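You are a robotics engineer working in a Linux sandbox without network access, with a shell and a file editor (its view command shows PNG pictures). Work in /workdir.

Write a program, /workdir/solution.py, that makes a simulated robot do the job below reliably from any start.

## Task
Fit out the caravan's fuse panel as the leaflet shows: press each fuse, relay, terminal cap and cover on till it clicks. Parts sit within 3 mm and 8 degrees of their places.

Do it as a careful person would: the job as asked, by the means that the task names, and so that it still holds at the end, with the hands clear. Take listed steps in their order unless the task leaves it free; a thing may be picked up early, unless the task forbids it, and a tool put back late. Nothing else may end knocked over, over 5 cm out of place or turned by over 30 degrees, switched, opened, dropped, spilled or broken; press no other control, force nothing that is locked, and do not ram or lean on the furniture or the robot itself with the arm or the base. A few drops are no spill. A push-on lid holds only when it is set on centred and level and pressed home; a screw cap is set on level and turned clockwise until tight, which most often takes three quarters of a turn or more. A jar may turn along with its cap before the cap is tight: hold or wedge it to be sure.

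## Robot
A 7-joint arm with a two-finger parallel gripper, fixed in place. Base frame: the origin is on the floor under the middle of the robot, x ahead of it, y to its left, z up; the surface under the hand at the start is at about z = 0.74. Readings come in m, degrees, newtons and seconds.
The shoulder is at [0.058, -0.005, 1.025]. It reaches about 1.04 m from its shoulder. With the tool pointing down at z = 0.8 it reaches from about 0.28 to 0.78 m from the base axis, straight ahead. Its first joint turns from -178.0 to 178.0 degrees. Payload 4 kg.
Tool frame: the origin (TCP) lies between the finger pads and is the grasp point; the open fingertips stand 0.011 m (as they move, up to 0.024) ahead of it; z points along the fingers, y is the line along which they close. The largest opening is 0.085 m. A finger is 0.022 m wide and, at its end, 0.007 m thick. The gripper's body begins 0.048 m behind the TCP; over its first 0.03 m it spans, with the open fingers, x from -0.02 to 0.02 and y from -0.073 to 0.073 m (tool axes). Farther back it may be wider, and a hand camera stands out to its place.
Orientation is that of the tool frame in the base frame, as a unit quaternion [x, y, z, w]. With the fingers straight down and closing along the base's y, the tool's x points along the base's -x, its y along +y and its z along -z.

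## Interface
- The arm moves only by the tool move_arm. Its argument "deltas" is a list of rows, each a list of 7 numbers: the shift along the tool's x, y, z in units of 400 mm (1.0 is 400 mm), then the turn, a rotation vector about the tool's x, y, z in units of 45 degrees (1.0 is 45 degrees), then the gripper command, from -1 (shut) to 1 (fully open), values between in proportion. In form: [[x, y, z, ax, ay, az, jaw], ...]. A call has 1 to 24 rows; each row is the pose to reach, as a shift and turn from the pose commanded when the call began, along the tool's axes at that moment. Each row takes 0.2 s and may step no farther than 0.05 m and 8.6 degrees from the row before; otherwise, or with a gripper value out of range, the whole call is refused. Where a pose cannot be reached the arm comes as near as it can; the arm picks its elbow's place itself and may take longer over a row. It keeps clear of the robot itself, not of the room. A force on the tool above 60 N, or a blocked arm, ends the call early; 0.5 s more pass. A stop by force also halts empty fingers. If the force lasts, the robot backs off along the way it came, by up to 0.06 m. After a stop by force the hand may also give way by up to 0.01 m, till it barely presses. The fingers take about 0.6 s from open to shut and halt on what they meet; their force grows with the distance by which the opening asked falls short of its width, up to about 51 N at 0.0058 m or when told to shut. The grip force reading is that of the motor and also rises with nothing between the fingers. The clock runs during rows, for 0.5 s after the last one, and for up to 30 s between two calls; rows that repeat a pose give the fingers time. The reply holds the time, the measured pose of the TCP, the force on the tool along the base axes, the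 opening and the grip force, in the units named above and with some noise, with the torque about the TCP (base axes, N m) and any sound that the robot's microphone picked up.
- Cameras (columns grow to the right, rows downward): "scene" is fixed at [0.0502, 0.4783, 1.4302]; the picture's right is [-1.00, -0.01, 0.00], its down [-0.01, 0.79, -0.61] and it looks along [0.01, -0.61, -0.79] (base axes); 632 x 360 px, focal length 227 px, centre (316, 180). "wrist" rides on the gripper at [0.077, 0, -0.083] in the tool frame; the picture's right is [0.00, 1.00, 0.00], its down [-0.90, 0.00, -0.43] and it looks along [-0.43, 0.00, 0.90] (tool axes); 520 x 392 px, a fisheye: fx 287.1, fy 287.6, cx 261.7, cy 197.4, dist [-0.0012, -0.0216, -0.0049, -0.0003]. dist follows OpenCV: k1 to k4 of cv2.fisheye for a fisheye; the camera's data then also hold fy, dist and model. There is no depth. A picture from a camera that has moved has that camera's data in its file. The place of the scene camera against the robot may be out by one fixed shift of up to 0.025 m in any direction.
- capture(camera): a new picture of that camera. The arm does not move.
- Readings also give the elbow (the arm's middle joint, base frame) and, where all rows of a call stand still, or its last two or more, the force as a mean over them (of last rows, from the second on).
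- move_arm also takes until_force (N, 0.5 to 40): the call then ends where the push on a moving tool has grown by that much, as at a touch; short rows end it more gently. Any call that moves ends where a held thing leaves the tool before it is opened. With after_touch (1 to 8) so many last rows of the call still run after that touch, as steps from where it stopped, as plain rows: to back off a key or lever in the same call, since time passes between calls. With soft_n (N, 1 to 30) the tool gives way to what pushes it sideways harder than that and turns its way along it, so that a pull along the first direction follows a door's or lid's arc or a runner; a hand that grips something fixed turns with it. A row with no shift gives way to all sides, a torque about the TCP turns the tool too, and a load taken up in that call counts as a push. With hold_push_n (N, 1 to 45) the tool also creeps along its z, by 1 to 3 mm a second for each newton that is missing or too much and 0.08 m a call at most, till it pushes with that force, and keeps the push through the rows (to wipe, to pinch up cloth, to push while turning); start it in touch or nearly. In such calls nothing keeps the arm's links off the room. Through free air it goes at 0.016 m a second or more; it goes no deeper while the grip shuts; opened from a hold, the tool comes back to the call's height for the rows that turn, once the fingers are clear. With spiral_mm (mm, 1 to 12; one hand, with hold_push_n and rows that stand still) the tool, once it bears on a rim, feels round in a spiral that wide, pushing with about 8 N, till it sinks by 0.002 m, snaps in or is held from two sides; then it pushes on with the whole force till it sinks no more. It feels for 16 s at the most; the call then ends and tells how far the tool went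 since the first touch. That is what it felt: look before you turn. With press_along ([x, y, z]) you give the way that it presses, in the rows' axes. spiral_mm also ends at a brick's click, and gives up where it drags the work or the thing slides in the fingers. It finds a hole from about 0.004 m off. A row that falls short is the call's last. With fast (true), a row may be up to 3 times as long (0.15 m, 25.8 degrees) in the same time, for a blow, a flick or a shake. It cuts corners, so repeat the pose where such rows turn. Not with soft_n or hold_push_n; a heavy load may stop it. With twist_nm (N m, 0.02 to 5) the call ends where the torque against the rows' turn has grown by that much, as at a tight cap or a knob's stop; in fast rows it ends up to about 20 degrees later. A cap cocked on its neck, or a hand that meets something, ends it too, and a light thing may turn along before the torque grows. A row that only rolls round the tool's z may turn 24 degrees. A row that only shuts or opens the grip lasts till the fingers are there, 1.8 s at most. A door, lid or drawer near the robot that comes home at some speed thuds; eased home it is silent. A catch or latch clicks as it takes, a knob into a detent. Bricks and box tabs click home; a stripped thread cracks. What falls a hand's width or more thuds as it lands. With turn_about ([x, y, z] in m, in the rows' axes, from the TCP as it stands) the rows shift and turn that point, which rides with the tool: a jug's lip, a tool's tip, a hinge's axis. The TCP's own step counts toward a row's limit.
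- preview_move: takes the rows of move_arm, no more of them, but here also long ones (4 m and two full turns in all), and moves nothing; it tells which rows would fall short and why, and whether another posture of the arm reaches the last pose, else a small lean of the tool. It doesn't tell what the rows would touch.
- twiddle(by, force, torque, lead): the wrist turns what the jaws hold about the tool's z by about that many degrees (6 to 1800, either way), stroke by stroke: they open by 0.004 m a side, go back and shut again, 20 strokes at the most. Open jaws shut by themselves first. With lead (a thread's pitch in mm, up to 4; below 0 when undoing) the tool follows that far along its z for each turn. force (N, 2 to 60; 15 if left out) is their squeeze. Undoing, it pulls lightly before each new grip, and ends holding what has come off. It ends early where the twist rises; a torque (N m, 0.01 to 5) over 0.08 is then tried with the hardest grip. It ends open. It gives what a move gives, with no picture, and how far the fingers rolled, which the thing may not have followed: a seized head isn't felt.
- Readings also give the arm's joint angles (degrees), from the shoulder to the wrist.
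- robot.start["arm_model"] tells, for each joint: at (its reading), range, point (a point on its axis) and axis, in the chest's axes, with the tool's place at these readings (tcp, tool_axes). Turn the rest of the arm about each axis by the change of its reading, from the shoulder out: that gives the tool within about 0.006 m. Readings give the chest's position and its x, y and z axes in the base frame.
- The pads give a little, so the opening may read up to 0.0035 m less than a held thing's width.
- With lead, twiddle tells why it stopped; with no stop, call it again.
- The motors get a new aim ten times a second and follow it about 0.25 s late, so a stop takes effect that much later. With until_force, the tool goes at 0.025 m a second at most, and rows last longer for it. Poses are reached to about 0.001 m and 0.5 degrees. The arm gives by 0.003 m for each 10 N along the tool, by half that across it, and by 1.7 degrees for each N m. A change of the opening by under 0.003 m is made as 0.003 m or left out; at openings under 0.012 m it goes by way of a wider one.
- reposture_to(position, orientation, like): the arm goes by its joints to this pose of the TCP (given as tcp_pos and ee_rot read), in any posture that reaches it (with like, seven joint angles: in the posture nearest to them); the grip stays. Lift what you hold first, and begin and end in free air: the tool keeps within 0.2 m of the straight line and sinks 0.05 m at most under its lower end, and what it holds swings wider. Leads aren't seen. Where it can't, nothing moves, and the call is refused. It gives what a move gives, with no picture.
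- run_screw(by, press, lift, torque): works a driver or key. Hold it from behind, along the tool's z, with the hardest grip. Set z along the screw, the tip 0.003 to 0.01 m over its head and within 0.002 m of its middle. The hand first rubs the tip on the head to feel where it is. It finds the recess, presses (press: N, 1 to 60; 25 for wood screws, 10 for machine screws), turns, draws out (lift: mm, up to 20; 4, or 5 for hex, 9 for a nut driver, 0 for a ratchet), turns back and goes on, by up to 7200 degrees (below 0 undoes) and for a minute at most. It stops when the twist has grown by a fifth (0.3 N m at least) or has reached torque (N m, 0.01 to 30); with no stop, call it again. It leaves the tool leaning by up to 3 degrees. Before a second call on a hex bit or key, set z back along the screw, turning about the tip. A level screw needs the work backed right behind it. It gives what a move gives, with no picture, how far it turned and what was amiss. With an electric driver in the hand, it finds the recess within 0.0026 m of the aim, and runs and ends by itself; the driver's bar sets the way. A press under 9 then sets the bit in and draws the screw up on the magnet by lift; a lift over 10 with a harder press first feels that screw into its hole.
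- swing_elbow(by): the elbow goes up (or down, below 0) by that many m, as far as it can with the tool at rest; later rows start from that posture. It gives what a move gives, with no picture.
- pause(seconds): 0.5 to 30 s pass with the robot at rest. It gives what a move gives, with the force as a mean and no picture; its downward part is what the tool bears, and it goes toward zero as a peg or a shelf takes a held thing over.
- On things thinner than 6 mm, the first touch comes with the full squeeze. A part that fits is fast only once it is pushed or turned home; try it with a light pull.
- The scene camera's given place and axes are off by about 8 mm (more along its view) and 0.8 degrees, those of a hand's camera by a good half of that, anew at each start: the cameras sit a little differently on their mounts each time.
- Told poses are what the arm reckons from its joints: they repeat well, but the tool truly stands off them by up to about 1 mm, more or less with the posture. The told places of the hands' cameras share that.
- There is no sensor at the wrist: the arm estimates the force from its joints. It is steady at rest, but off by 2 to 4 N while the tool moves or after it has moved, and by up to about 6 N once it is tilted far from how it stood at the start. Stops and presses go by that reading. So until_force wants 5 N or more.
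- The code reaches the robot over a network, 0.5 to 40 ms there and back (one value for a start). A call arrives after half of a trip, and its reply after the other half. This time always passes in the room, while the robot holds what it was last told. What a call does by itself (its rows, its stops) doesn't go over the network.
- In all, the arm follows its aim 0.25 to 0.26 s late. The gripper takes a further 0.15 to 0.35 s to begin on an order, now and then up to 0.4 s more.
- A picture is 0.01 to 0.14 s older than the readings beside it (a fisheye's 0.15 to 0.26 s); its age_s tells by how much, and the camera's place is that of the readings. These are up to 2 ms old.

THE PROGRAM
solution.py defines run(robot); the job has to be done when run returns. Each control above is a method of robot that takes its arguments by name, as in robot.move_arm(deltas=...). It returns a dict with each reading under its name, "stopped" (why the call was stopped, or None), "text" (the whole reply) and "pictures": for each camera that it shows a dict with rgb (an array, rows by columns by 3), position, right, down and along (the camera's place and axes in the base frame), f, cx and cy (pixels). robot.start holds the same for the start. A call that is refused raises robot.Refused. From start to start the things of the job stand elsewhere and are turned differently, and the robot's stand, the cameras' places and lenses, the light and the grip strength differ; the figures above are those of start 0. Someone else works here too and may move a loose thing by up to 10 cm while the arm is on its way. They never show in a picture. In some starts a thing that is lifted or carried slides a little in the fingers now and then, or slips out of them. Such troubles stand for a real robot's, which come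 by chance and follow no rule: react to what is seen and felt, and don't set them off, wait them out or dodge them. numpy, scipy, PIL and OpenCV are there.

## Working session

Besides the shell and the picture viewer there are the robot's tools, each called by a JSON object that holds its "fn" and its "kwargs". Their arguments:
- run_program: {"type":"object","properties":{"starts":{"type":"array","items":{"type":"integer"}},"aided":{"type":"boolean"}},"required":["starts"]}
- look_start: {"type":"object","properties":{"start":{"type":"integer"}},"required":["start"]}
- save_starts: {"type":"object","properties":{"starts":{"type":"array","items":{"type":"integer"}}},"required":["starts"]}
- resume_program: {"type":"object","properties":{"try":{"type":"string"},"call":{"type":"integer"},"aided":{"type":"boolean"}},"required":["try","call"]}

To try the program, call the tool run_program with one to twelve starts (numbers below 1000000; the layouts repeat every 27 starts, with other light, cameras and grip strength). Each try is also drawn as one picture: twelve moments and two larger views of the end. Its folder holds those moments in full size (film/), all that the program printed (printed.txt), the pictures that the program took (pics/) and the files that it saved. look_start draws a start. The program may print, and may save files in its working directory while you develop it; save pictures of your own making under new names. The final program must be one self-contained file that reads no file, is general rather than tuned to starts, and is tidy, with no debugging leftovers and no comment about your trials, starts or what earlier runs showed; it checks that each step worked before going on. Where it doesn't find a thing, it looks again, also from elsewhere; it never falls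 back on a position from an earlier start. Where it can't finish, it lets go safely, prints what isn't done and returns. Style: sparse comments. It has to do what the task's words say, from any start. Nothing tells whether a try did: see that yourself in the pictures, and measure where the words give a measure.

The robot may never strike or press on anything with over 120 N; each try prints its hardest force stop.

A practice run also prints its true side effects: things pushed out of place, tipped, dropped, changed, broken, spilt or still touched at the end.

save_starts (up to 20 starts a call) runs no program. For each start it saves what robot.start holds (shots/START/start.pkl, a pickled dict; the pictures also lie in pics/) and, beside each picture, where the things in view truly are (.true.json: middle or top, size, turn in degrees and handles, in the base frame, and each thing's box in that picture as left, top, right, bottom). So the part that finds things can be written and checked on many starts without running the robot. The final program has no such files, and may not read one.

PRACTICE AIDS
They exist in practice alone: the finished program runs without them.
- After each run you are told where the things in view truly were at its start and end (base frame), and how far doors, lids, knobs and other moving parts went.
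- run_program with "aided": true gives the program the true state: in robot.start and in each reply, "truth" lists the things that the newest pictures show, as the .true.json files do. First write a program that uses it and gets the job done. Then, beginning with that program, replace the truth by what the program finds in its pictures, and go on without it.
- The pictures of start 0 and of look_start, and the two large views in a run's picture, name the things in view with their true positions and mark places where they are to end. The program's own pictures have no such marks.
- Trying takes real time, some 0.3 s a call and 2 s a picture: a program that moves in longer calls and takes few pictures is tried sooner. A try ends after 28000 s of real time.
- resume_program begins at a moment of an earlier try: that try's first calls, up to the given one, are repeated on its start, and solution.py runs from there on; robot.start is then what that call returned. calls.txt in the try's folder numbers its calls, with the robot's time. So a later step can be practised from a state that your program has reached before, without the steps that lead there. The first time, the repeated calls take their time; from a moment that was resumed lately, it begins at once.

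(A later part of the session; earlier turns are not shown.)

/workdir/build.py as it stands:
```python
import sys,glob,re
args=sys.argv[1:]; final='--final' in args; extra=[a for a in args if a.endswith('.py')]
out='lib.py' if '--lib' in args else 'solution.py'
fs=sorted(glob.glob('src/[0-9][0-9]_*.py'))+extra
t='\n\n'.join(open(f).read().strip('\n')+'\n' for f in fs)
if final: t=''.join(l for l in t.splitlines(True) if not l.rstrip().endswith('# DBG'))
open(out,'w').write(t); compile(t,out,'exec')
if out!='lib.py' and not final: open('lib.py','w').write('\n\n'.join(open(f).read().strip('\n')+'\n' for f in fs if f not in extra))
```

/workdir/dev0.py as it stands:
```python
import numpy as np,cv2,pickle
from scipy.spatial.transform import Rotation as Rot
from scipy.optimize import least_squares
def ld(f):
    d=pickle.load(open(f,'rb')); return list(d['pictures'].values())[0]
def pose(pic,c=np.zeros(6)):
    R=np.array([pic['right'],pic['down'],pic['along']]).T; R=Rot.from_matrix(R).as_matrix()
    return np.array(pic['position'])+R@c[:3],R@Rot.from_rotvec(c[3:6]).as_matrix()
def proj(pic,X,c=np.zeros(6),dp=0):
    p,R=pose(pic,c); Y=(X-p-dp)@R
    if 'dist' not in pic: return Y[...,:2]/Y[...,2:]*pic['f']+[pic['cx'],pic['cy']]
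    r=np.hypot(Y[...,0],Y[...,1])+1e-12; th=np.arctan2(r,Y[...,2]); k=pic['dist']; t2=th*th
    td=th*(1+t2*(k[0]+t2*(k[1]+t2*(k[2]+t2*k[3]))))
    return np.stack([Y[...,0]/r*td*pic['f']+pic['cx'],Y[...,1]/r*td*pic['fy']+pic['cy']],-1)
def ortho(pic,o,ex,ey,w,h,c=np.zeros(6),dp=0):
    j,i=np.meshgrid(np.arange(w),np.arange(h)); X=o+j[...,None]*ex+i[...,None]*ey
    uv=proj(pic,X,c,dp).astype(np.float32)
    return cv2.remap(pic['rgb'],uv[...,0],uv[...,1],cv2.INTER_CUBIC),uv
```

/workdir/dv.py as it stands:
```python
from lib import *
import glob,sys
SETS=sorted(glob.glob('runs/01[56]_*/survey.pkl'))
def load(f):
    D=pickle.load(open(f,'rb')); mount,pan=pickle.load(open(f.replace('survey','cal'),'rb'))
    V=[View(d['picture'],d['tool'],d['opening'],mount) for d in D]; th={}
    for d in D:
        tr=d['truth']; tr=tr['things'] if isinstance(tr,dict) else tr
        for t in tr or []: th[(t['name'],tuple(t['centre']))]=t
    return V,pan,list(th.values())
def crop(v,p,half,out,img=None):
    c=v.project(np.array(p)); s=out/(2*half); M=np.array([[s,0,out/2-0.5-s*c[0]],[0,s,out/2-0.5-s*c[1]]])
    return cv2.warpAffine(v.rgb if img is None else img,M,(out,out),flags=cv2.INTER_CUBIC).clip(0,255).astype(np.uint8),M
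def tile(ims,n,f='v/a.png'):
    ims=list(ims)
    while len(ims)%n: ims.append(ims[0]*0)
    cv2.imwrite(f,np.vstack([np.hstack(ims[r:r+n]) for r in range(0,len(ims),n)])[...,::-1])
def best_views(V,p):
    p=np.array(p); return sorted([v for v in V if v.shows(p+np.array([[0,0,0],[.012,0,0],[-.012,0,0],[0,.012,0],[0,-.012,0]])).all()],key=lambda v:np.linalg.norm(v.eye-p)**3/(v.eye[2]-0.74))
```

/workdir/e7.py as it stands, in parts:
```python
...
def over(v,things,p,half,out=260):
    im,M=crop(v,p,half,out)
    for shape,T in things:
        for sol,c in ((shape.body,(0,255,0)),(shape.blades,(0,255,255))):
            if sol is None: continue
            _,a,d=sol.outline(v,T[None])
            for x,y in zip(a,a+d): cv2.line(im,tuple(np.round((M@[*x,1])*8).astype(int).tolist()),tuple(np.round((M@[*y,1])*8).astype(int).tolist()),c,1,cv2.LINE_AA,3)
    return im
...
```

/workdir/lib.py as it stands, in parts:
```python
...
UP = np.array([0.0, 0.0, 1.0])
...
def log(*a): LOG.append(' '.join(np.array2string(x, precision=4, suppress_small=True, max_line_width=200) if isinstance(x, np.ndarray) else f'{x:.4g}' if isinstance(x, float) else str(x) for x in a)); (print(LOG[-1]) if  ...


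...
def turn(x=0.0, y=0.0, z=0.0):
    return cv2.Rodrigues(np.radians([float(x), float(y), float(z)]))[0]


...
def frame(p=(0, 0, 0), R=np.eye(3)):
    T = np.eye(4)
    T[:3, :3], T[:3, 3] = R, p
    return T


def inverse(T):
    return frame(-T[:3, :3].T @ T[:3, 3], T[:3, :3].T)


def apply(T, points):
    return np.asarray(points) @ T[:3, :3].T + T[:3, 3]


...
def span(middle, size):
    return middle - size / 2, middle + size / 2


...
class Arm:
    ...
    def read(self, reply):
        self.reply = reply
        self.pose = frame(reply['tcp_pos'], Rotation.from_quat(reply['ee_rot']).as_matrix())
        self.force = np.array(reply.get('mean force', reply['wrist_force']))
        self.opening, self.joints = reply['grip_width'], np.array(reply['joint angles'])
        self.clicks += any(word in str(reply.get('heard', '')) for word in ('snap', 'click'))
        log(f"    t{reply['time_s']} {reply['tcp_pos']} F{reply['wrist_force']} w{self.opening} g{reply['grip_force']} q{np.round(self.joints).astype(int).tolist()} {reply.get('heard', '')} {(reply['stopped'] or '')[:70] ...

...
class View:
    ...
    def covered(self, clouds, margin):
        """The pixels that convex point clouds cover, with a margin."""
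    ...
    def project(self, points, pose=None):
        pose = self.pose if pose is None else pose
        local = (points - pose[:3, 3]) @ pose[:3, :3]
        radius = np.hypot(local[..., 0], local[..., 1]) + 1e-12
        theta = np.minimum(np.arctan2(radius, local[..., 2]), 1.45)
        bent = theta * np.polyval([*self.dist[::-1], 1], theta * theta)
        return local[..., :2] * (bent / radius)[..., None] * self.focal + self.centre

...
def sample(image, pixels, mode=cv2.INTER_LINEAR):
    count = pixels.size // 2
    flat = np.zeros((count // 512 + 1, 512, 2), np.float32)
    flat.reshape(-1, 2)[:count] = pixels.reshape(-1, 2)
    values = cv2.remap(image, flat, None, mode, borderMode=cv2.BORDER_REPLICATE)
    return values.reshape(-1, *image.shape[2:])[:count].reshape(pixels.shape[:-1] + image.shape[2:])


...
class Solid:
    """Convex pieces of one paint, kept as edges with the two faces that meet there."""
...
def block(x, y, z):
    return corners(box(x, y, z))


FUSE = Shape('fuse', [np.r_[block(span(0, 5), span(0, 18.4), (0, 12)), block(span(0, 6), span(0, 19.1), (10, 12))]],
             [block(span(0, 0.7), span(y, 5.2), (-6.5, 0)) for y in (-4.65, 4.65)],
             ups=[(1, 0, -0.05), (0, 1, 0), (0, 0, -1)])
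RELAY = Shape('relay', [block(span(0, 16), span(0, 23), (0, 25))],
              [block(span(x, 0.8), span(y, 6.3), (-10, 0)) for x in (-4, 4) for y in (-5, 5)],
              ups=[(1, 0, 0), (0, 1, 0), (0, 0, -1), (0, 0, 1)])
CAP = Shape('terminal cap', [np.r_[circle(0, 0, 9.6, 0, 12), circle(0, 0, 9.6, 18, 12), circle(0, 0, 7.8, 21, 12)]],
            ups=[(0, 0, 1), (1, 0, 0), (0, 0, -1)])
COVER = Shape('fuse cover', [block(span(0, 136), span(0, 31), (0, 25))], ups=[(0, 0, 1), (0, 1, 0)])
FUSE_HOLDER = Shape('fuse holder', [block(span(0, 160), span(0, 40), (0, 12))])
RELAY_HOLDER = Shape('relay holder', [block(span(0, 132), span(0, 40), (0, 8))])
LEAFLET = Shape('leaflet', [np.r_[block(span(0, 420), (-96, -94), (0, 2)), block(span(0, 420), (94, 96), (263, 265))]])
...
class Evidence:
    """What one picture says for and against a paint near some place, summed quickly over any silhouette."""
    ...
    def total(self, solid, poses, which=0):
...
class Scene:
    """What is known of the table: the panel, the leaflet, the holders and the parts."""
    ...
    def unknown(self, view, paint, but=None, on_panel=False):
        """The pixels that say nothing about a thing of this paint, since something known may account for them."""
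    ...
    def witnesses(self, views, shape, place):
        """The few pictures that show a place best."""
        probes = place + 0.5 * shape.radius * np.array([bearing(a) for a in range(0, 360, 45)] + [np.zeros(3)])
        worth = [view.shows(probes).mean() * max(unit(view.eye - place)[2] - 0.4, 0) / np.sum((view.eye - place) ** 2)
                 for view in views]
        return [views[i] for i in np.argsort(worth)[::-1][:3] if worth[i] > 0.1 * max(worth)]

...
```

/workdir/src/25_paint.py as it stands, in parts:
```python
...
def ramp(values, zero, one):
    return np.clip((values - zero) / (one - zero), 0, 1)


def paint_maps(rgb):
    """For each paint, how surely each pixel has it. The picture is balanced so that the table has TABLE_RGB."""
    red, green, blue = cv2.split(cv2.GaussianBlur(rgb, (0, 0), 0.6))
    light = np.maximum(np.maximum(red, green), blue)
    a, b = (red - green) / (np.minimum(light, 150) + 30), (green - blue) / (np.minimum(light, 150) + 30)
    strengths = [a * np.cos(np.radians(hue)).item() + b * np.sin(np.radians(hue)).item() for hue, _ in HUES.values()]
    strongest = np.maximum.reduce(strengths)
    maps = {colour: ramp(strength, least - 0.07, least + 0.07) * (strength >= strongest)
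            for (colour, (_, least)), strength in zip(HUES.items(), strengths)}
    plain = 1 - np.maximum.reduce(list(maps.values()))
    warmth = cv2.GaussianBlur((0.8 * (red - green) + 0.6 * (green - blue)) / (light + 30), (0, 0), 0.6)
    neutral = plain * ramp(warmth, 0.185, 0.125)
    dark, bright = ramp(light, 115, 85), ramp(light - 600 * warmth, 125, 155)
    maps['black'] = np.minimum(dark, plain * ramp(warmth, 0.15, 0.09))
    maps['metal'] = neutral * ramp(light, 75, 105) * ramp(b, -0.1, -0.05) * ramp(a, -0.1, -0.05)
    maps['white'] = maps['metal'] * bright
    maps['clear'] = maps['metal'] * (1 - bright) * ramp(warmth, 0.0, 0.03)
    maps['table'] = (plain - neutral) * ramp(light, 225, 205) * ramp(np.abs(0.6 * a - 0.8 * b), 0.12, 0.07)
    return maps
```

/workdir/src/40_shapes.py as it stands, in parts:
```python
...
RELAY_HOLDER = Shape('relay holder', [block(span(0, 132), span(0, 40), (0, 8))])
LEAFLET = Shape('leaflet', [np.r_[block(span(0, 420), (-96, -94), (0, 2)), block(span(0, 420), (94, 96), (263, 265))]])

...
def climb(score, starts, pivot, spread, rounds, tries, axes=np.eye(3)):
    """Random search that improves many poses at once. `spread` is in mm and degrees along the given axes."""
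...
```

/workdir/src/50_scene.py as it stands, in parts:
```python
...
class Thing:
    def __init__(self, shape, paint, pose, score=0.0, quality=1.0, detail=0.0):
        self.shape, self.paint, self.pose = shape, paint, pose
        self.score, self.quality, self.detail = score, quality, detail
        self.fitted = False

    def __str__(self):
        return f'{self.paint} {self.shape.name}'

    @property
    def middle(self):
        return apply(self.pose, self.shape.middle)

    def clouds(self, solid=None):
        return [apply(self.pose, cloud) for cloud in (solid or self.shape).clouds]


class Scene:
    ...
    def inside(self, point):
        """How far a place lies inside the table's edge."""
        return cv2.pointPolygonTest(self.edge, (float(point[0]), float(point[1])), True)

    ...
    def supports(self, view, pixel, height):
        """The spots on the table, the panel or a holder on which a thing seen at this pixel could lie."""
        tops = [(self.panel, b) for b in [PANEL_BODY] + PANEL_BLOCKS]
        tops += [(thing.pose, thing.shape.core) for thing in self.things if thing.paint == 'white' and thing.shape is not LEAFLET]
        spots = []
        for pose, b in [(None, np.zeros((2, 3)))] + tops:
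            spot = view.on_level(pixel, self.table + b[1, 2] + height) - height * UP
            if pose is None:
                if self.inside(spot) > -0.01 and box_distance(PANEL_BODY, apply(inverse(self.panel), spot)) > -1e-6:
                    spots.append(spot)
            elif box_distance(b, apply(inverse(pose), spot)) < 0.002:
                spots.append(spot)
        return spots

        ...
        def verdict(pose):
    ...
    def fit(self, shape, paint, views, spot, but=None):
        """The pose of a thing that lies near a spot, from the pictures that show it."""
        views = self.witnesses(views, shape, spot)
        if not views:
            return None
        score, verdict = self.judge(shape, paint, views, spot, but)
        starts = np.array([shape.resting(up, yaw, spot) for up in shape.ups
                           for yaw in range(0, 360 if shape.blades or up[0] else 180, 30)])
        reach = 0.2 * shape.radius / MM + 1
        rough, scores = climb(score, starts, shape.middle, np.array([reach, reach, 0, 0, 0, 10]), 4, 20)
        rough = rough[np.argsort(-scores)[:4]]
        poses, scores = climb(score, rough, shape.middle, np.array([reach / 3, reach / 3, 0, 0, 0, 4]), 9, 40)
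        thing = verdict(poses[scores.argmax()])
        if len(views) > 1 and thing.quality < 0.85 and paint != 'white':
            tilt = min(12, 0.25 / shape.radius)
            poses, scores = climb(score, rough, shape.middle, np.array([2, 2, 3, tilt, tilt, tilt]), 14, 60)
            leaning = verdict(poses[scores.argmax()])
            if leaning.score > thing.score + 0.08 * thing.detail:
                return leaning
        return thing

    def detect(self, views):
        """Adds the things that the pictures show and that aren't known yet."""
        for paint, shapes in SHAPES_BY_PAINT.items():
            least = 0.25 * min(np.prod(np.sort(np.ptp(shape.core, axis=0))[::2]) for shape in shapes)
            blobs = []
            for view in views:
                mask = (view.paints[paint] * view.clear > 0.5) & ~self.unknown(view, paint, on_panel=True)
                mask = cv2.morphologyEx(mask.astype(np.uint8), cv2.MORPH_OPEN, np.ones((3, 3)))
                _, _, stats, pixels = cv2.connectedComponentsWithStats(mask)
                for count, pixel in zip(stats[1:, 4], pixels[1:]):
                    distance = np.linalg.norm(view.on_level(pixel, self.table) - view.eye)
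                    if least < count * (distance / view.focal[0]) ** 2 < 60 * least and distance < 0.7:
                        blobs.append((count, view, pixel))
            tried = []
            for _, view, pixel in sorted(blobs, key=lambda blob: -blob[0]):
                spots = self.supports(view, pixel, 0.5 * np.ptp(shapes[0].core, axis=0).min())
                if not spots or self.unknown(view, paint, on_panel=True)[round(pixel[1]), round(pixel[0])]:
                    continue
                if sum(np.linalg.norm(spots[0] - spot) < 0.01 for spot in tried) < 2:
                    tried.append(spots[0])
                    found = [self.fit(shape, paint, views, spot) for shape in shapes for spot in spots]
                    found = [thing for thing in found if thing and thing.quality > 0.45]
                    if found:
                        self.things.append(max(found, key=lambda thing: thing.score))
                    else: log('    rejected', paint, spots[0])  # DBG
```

View /workdir/v/a.png

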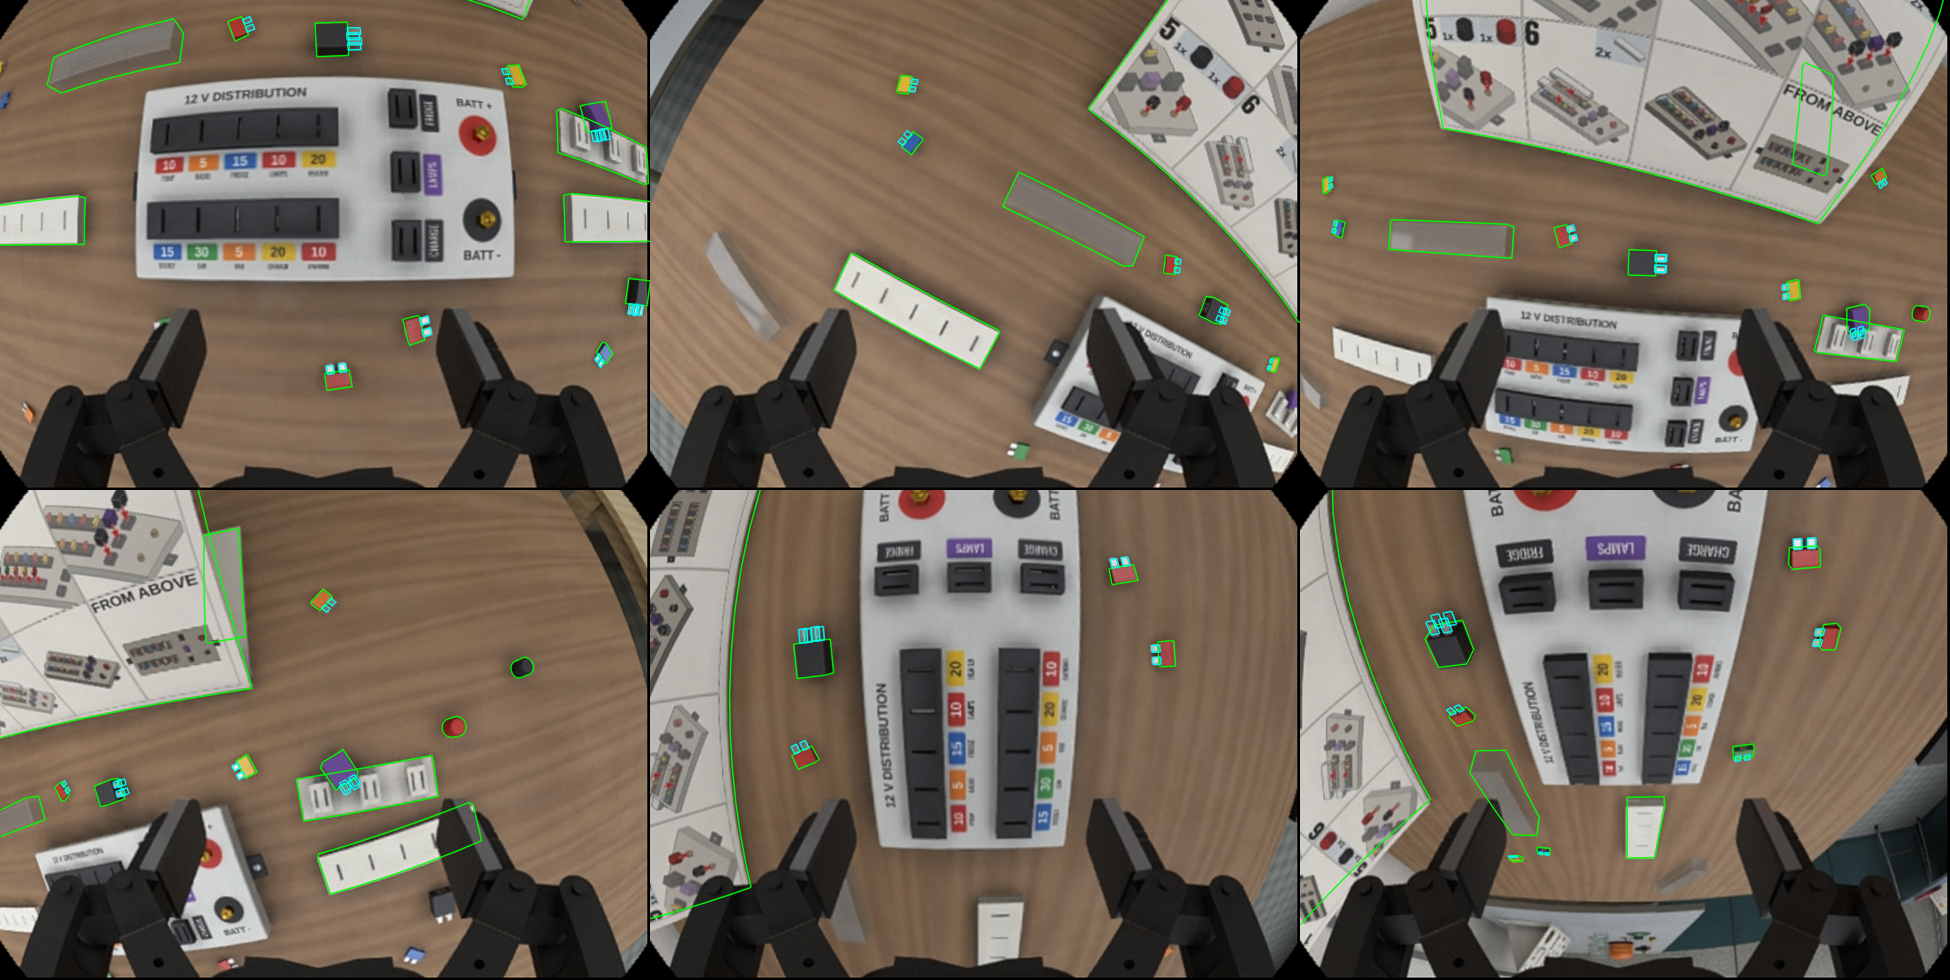

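```bash
cd /workdir && cat > e8.py <<'EOF'
from dv import *
from e7 import over
import lib
lib.log=lambda *a:None
# leaflet top position, cover / holder brightness
W={'cover':[],'fuse holder':[],'relay holder':[]}; S={}
for f in SETS:
    V,pan,th=load(f); sc=Scene(pan,V)
    for k in th:
        for n,sh in (('cover',COVER),('fuse holder',FUSE_HOLDER),('relay holder',RELAY_HOLDER)):
            if k['name'].endswith(n):
                T=frame([*k['centre'][:2],0.74],turn(z=k['yaw'])); r=[]
                for v in sc.witnesses(V,sh,T[:3,3]):
                    m=(cv2.erode(v.covered([apply(T,sh.points)],0).astype(np.uint8),np.ones((3,3)))*v.clear*~sc.unknown(v,'white'))>0
                    r+=list(np.c_[v.paints['white'][m],v.paints['metal'][m],(v.rgb*sc.gains).max(-1)[m]])
                W[n].append(np.mean(r,0))
        if k['name'].endswith('leaflet'):
            T=frame([*k['centre'][:2],0.74],turn(z=k['yaw'])); 
            for top in (40,50,60,70,80,90,96):
                L=Solid([np.r_[block(span(0,420),(-96,96),(0,2)),block(span(0,420),(top-3,top),(263,265))]])
                room=apply(T,L.points); s=0
                for v in (V[7],V[10],V[11]):
                    v.paints['x']=1-v.paints['table']; s+=Evidence(v,'x',np.zeros(v.clear.shape,bool),room).total(L,T[None])[0]
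                S.setdefault(top,[]).append(s)
for n,w in W.items(): print(n,np.percentile(w,[0,10,50,90,100],axis=0).T.round(2).tolist())
print({k:round(np.mean(v)) for k,v in S.items()})
V,pan,th=load(SETS[2]); sc=Scene(pan,V); print(apply(inverse(pan),np.c_[sc.edge[:,0],0*sc.edge[:,0,0]])[:,:2].round(2).tolist())
EOF
python3 e8.py
```

```text
cover [[0.0, 0.0, 0.06, 0.29, 0.36], [0.82, 0.84, 0.88, 0.93, 0.96], [131.43, 132.69, 145.08, 161.28, 170.72]]
fuse holder [[0.84, 0.86, 0.9, 0.96, 0.97], [0.97, 0.97, 0.98, 1.0, 1.0], [215.13, 219.07, 228.0, 239.76, 251.43]]
relay holder [[0.71, 0.83, 0.88, 0.9, 0.91], [0.93, 0.98, 1.0, 1.0, 1.0], [181.71, 189.71, 199.32, 209.81, 213.63]]
{40: 92946, 50: 93009, 60: 92725, 70: 92387, 80: 92067, 90: 91764, 96: 91590}
[[-0.47, 0.47], [-0.69, 0.3], [-0.7, 0.29], [-0.7, 0.25], [-0.69, -0.36], [-0.19, -0.37], [-0.1, -0.37], [0.69, -0.36], [0.7, 0.09], [0.7, 0.29], [0.48, 0.47]]
```

```bash
cd /workdir && python3 - <<'EOF'
s=open('src/40_shapes.py').read()
s=s.replace("np.r_[block(span(0, 420), (-96, -94), (0, 2)), block(span(0, 420), (94, 96), (263, 265))]","np.r_[block(span(0, 420), (-96, 96), (0, 2)), block(span(0, 420), (44, 50), (263, 265))]")
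open('src/40_shapes.py','w').write(s)
s=open('src/25_paint.py').read()
s=s.replace("    maps['clear'] = maps['metal'] * (1 - bright) * ramp(warmth, 0.0, 0.03)\n","    maps['clear'] = maps['metal']\n")
open('src/25_paint.py','w').write(s)
s=open('src/50_scene.py').read()
s=s.replace("self.inside(spot) > -0.01","self.inside(spot) > 0.02")
s=s.replace("""        poses, scores = climb(score, rough, shape.middle, np.array([reach / 3, reach / 3, 0, 0, 0, 4]), 9, 40)
        thing = verdict(poses[scores.argmax()])
""","""        poses, scores = climb(score, rough, shape.middle, np.array([reach / 3, reach / 3, 0, 0, 0, 4]), 9, 40)
        usual = poses[:, 2, :3] @ shape.ups[0] > 0.9
        thing = verdict(poses[np.argmax(scores + 0.05 * np.abs(scores) * usual)])
        if shape is COVER: log('    cover', scores.round(), usual, thing.quality)  # DBG
""")
s=s.replace("""        rough = rough[np.argsort(-scores)[:4]]
""","""        usual = rough[:, 2, :3] @ shape.ups[0] > 0.9
        rough = rough[[*np.argsort(-scores + 1e9 * ~usual)[:3], *np.argsort(-scores + 1e9 * usual)[:2]]]
""")
s=s.replace("if leaning.score > thing.score + 0.08 * thing.detail:","""if leaning.score > thing.score + 0.08 * thing.detail and -0.005 < leaning.bottom - spot[2] < 0.016:""")
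s=s.replace('''    def clouds(self, solid=None):''','''    @property
    def bottom(self):
        return apply(self.pose, self.shape.points)[:, 2].min()

    def clouds(self, solid=None):''')
s=s.replace("thing and thing.quality > 0.45]","thing and thing.quality > 0.45 and thing.detail > 80]")
open('src/50_scene.py','w').write(s)
EOF
python3 build.py --lib; python3 t3.py | grep -v "rejected\|leaflet" | cut -c1-120
```

```text
    cover [6514. 6514. 6514. 6791. 6791.] [ True  True  True False False] 0.7917
    cover [3291. 3291. 3291. 3365. 3364.] [ True  True  True False False] 0.6638
runs/015_start5/survey.pkl 21 0.4 5.5
  off clear fuse cover [ 2.1 -1.8  0.5] -0.8 [0. 0. 1.] tilt 0 q 0.66 4958
  off black relay [0.4 0.  0. ] 0.4 [1. 0. 0.] tilt 90 q 0.59 2304
    cover [7771. 7771. 7770. 7464. 7464.] [ True  True  True False False] 0.7589
    cover [5950. 5950. 5950. 5938. 5938.] [ True  True  True False False] 0.7507
runs/015_start7/survey.pkl 21 0.4 5.0
  off clear fuse cover [1.  2.2 0.5] 0.0 [0. 0. 1.] tilt 0 q 0.76 10240
  off clear fuse cover [-0.1  2.   0.5] -0.6 [0. 0. 1.] tilt 0 q 0.75 7926
  off red terminal cap [ 1.9  0.8 -0.5] 0 [0. 0. 1.] tilt 0 q 0.94 620
  off orange fuse [2.5 1.2 0.5] -4.5 [ 1.    0.   -0.05] tilt 87 q 0.9 244
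  off green fuse [-0.4  2.2  0.5] 0.4 [ 1.    0.   -0.05] tilt 87 q 0.88 408
  off blue fuse [1.9 0.6 0.5] 1.5 [ 1.    0.   -0.05] tilt 87 q 0.86 285
  off purple relay [1.5 2.1 0. ] -0.2 [1. 0. 0.] tilt 90 q 0.92 2169
  off black relay [ 2.9 -0.7  0. ] 1.8 [1. 0. 0.] tilt 90 q 0.49 795
    cover [13302. 13302. 13296. 13766. 13766.] [ True  True  True False False] 0.6946
    cover [4720. 4721. 4721. 5035. 5035.] [ True  True  True False False] 0.7161
runs/016_start27/survey.pkl 21 0.3 4.9
  off clear fuse cover [1.3 0.9 3.5] -0.1 [0. 1. 0.] tilt 0 q 0.72 7031
    cover [6348. 6348. 6349. 6356. 6358.] [ True  True  True False False] 0.7352
    cover [5049. 5049. 5049. 5206. 5206.] [ True  True  True False False] 0.7044
runs/016_start28/survey.pkl 21 0.3 5.0
  off clear fuse cover [2.  0.5 0.5] 0.2 [0. 0. 1.] tilt 0 q 0.74 8636
  off clear fuse cover [2.5 0.2 0.5] -0.2 [0. 0. 1.] tilt 0 q 0.7 7168
  off orange fuse [-1.5  2.5  3.7] -1.0 [0.99 0.04 0.16] tilt 87 q 0.84 841
  off yellow fuse [4.9 5.8 0.5] -179.1 [ 1.    0.   -0.05] tilt 87 q 0.85 216
  off black relay [0.5 2.  0. ] -2.2 [1. 0. 0.] tilt 90 q 0.72 977
    cover [6041. 6041. 6040. 6164. 6164.] [ True  True  True False False] 0.7714
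    cover [3817. 3817. 3817. 3849. 3849.] [ True  True  True False False] 0.6989
runs/016_start29/survey.pkl 21 0.4 5.5
  EXTRA white fuse holder [ 0.679 -0.134  0.746] 0.89 10882
  off clear fuse cover [ 3.2 -0.8  0.5] 1.4 [0. 0. 1.] tilt 0 q 0.7 5462
    cover [6990. 6990. 6990. 6363. 6363.] [ True  True  True False False] 0.8051
    cover [4112. 4112. 4112. 3869. 3868.] [ True  True  True False False] 0.6777
runs/016_start30/survey.pkl 21 0.4 5.4
  EXTRA white relay holder [ 0.61  -0.229  0.744] 0.8 7870
  off clear fuse cover [1.7 1.2 0.5] -0.6 [0. 0. 1.] tilt 0 q 0.68 6068
    cover [6899. 6900. 6898. 6488. 6487.] [ True  True  True False False] 0.8228
    cover [5209. 5210. 5210. 5533. 5532.] [ True  True  True False False] 0.8107
    cover [   0.    0. -184.  347.  346.] [ True  True  True False False] 0.06001
runs/016_start31/survey.pkl 21 0.4 5.5
  off clear fuse cover [ 0.1 -1.1  3.5] 0.1 [0. 1. 0.] tilt 0 q 0.81 6824
  EXTRA black terminal cap [ 0.43 -0.02  0.75] 0.5 1634
  MISSED black relay [0.435, -0.023, 0.748]
    cover [6423. 6423. 6421. 5870. 5870.] [ True  True  True False False] 0.8476
    cover [4518. 4520. 4519. 4344. 4344.] [ True  True  True False False] 0.6905
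runs/016_start33/survey.pkl 21 0.4 5.4
  off green fuse [ 0.5  1.4 -0.5] -176.5 [ 1.    0.   -0.05] tilt 97 q 0.89 512
    cover [4841. 4840. 4840. 5370. 5371.] [ True  True  True False False] 0.7947
    cover [4039. 4039. 4040. 3956. 3955.] [ True  True  True False False] 0.663
runs/016_start35/survey.pkl 21 0.4 5.6
  off clear fuse cover [1.9 1.3 3.5] 0.1 [0. 1. 0.] tilt 0 q 0.79 6758
  off clear fuse cover [ 2.6 -0.6  0.5] -0.5 [0. 0. 1.] tilt 0 q 0.66 6093
    cover [5895. 5895. 5894. 6088. 6088.] [ True  True  True False False] 0.7338
    cover [6339. 6339. 6338. 6539. 6539.] [ True  True  True False False] 0.7117
    cover [    0.     0. -2625. -1578. -1584.] [ True  True  True False False] nan
runs/016_start36/survey.pkl 21 0.4 5.0
  off white fuse holder [ 1.9 -0.8  0. ] 0.1 [0. 0. 1.] tilt 0 q 0.88 12551
  off clear fuse cover [2.5 1.4 0.5] 0.3 [0. 0. 1.] tilt 0 q 0.71 8907
  off red fuse [ 1.4 -1.4  0.5] -1.3 [ 1.    0.   -0.05] tilt 87 q 0.71 652
  off orange fuse [ 1.7 -1.   0.5] 0.8 [ 1.    0.   -0.05] tilt 87 q 0.73 287
  off purple relay [ 2.5 -0.6  0. ] 1.2 [1. 0. 0.] tilt 90 q 0.92 1480
  off black relay [1.5 0.1 0. ] 0.6 [1. 0. 0.] tilt 90 q 0.48 2202
  off black relay [ 3.  -0.1  0. ] -0.8 [1. 0. 0.] tilt 90 q 0.74 792
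    cover [7522. 7524. 7523. 7903. 7902.] [ True  True  True False False] 0.8418
    cover [5850. 5850. 5850. 6133. 6132.] [ True  True  True False False] 0.7056
runs/016_start37/survey.pkl 21 0.3 5.8
  EXTRA white fuse holder [0.524 0.285 0.746] 0.86 9071
  EXTRA white relay holder [ 0.609 -0.28   0.744] 0.79 8193
  off clear fuse cover [-0.7 -0.3  3.5] 0.0 [0. 1. 0.] tilt 0 q 0.84 9388
  off black relay [-1.4 -2.1  0. ] 0.2 [1. 0. 0.] tilt 90 q 0.66 814
    cover [8835. 8835. 8833. 8086. 8086.] [ True  True  True False False] 0.8593
    cover [7547. 7546. 7545. 7150. 7150.] [ True  True  True False False] 0.7968
    cover [-2859. -2859. -2896. -2408. -2413.] [ True  True  True False False] -0.6427
runs/016_start38/survey.pkl 21 0.3 6.3
  off clear fuse cover [-0.1  2.   0.5] 0.4 [0. 0. 1.] tilt 0 q 0.8 9471
  off red fuse [-0.5  0.5 -1.5] 39.0 [ 1.    0.   -0.05] tilt 79 q 0.54 324
  off green fuse [-0.1  2.   0.5] 0.9 [ 1.    0.   -0.05] tilt 87 q 0.92 414
  off black relay [ 0.5 -0.2  0. ] 0.8 [1. 0. 0.] tilt 90 q 0.53 802
    cover [4842. 4840. 4842. 4415. 4415.] [ True  True  True False False] 0.8134
    cover [7164. 7163. 7162. 7046. 7046.] [ True  True  True False False] 0.766
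runs/016_start39/survey.pkl 21 0.4 5.5
  off red fuse [ 1.8 -0.8  0.5] -1.8 [ 1.    0.   -0.05] tilt 87 q 0.87 652
  off purple relay [ 0.5 -1.4  2.6] -157.8 [ 0.95 -0.21 -0.24] tilt 103 q 0.91 1276
  off black relay [ 2.  -1.9  0. ] 0.8 [1. 0. 0.] tilt 90 q 0.8 2722
    cover [6695. 6695. 6680. 6713. 6713.] [ True  True  True False False] 0.7606
    cover [3013. 3013. 3005. 2872. 2872.] [ True  True  True False False] 0.7459
runs/016_start40/survey.pkl 21 0.3 5.4
  EXTRA white fuse holder [0.525 0.335 0.746] 0.91 9220
  EXTRA white relay holder [ 0.611 -0.23   0.744] 0.75 8248
  off clear fuse cover [0.5 2.2 0.5] -0.7 [0. 0. 1.] tilt 0 q 0.76 8803
  off clear fuse cover [ 4.5 -0.7  0.5] -0.2 [0. 0. 1.] tilt 0 q 0.75 4039
  off orange fuse [ 2.3 -1.2  0.5] 2.7 [ 1.    0.   -0.05] tilt 87 q 0.89 252
  off purple relay [ 1.5 -2.   0. ] 0.9 [1. 0. 0.] tilt 90 q 0.87 1107
```

```bash
cd /workdir && cat > e9.py <<'EOF'
from dv import *
from e7 import over
import lib; lib.log=lambda *a:None
ims=[]
for i,sh,paint,p in ((6,RELAY,'black',(0.435,-0.023,0.748)),(1,RELAY,'black',(0.566,-0.582,0.748)),(12,RELAY,'purple',(0.615,-0.2,0.753)),(11,FUSE,'red',(0.53,-0.203,0.745)),(8,COVER,'clear',(0.567,-0.073,0.752)),(2,COVER,'clear',(0.7,0.387,0.752))):
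    V,pan,th=load(SETS[i]); sc=Scene(pan,V); p=np.array(p); W=sc.witnesses(V,sh,p)
    things=pickle.load(open(SETS[i].replace('survey','things'),'rb')); n,_,T=min(things,key=lambda t:np.linalg.norm(t[2][:3,3]-p)); s={x.name:x for x in(FUSE,RELAY,CAP,COVER,RELAY_HOLDER)}[n]
    for v in (W+W+W)[:3]:
        h=1.3*sh.radius*287/np.linalg.norm(v.eye-p); ims.append(over(v,[(s,T)],p,h,240))
        ims.append(crop(v,p,h,240,np.dstack([v.paints[paint],v.paints['metal'],v.paints['table']])*255)[0])
    print(sample((W[0].rgb*sc.gains),W[0].project(p[None]+UP*0.008)))
tile(ims,6)
EOF
python3 e9.py
```

```text
[[92.35698 92.85357 98.75786]]
[[63.768333 64.09596  67.96265 ]]
[[120.17501  86.45211 168.34274]]
[[251.71469 224.9726  229.31612]]
[[141.63318 131.25095 126.21153]]
[[139.43939 129.05244 117.77381]]
```

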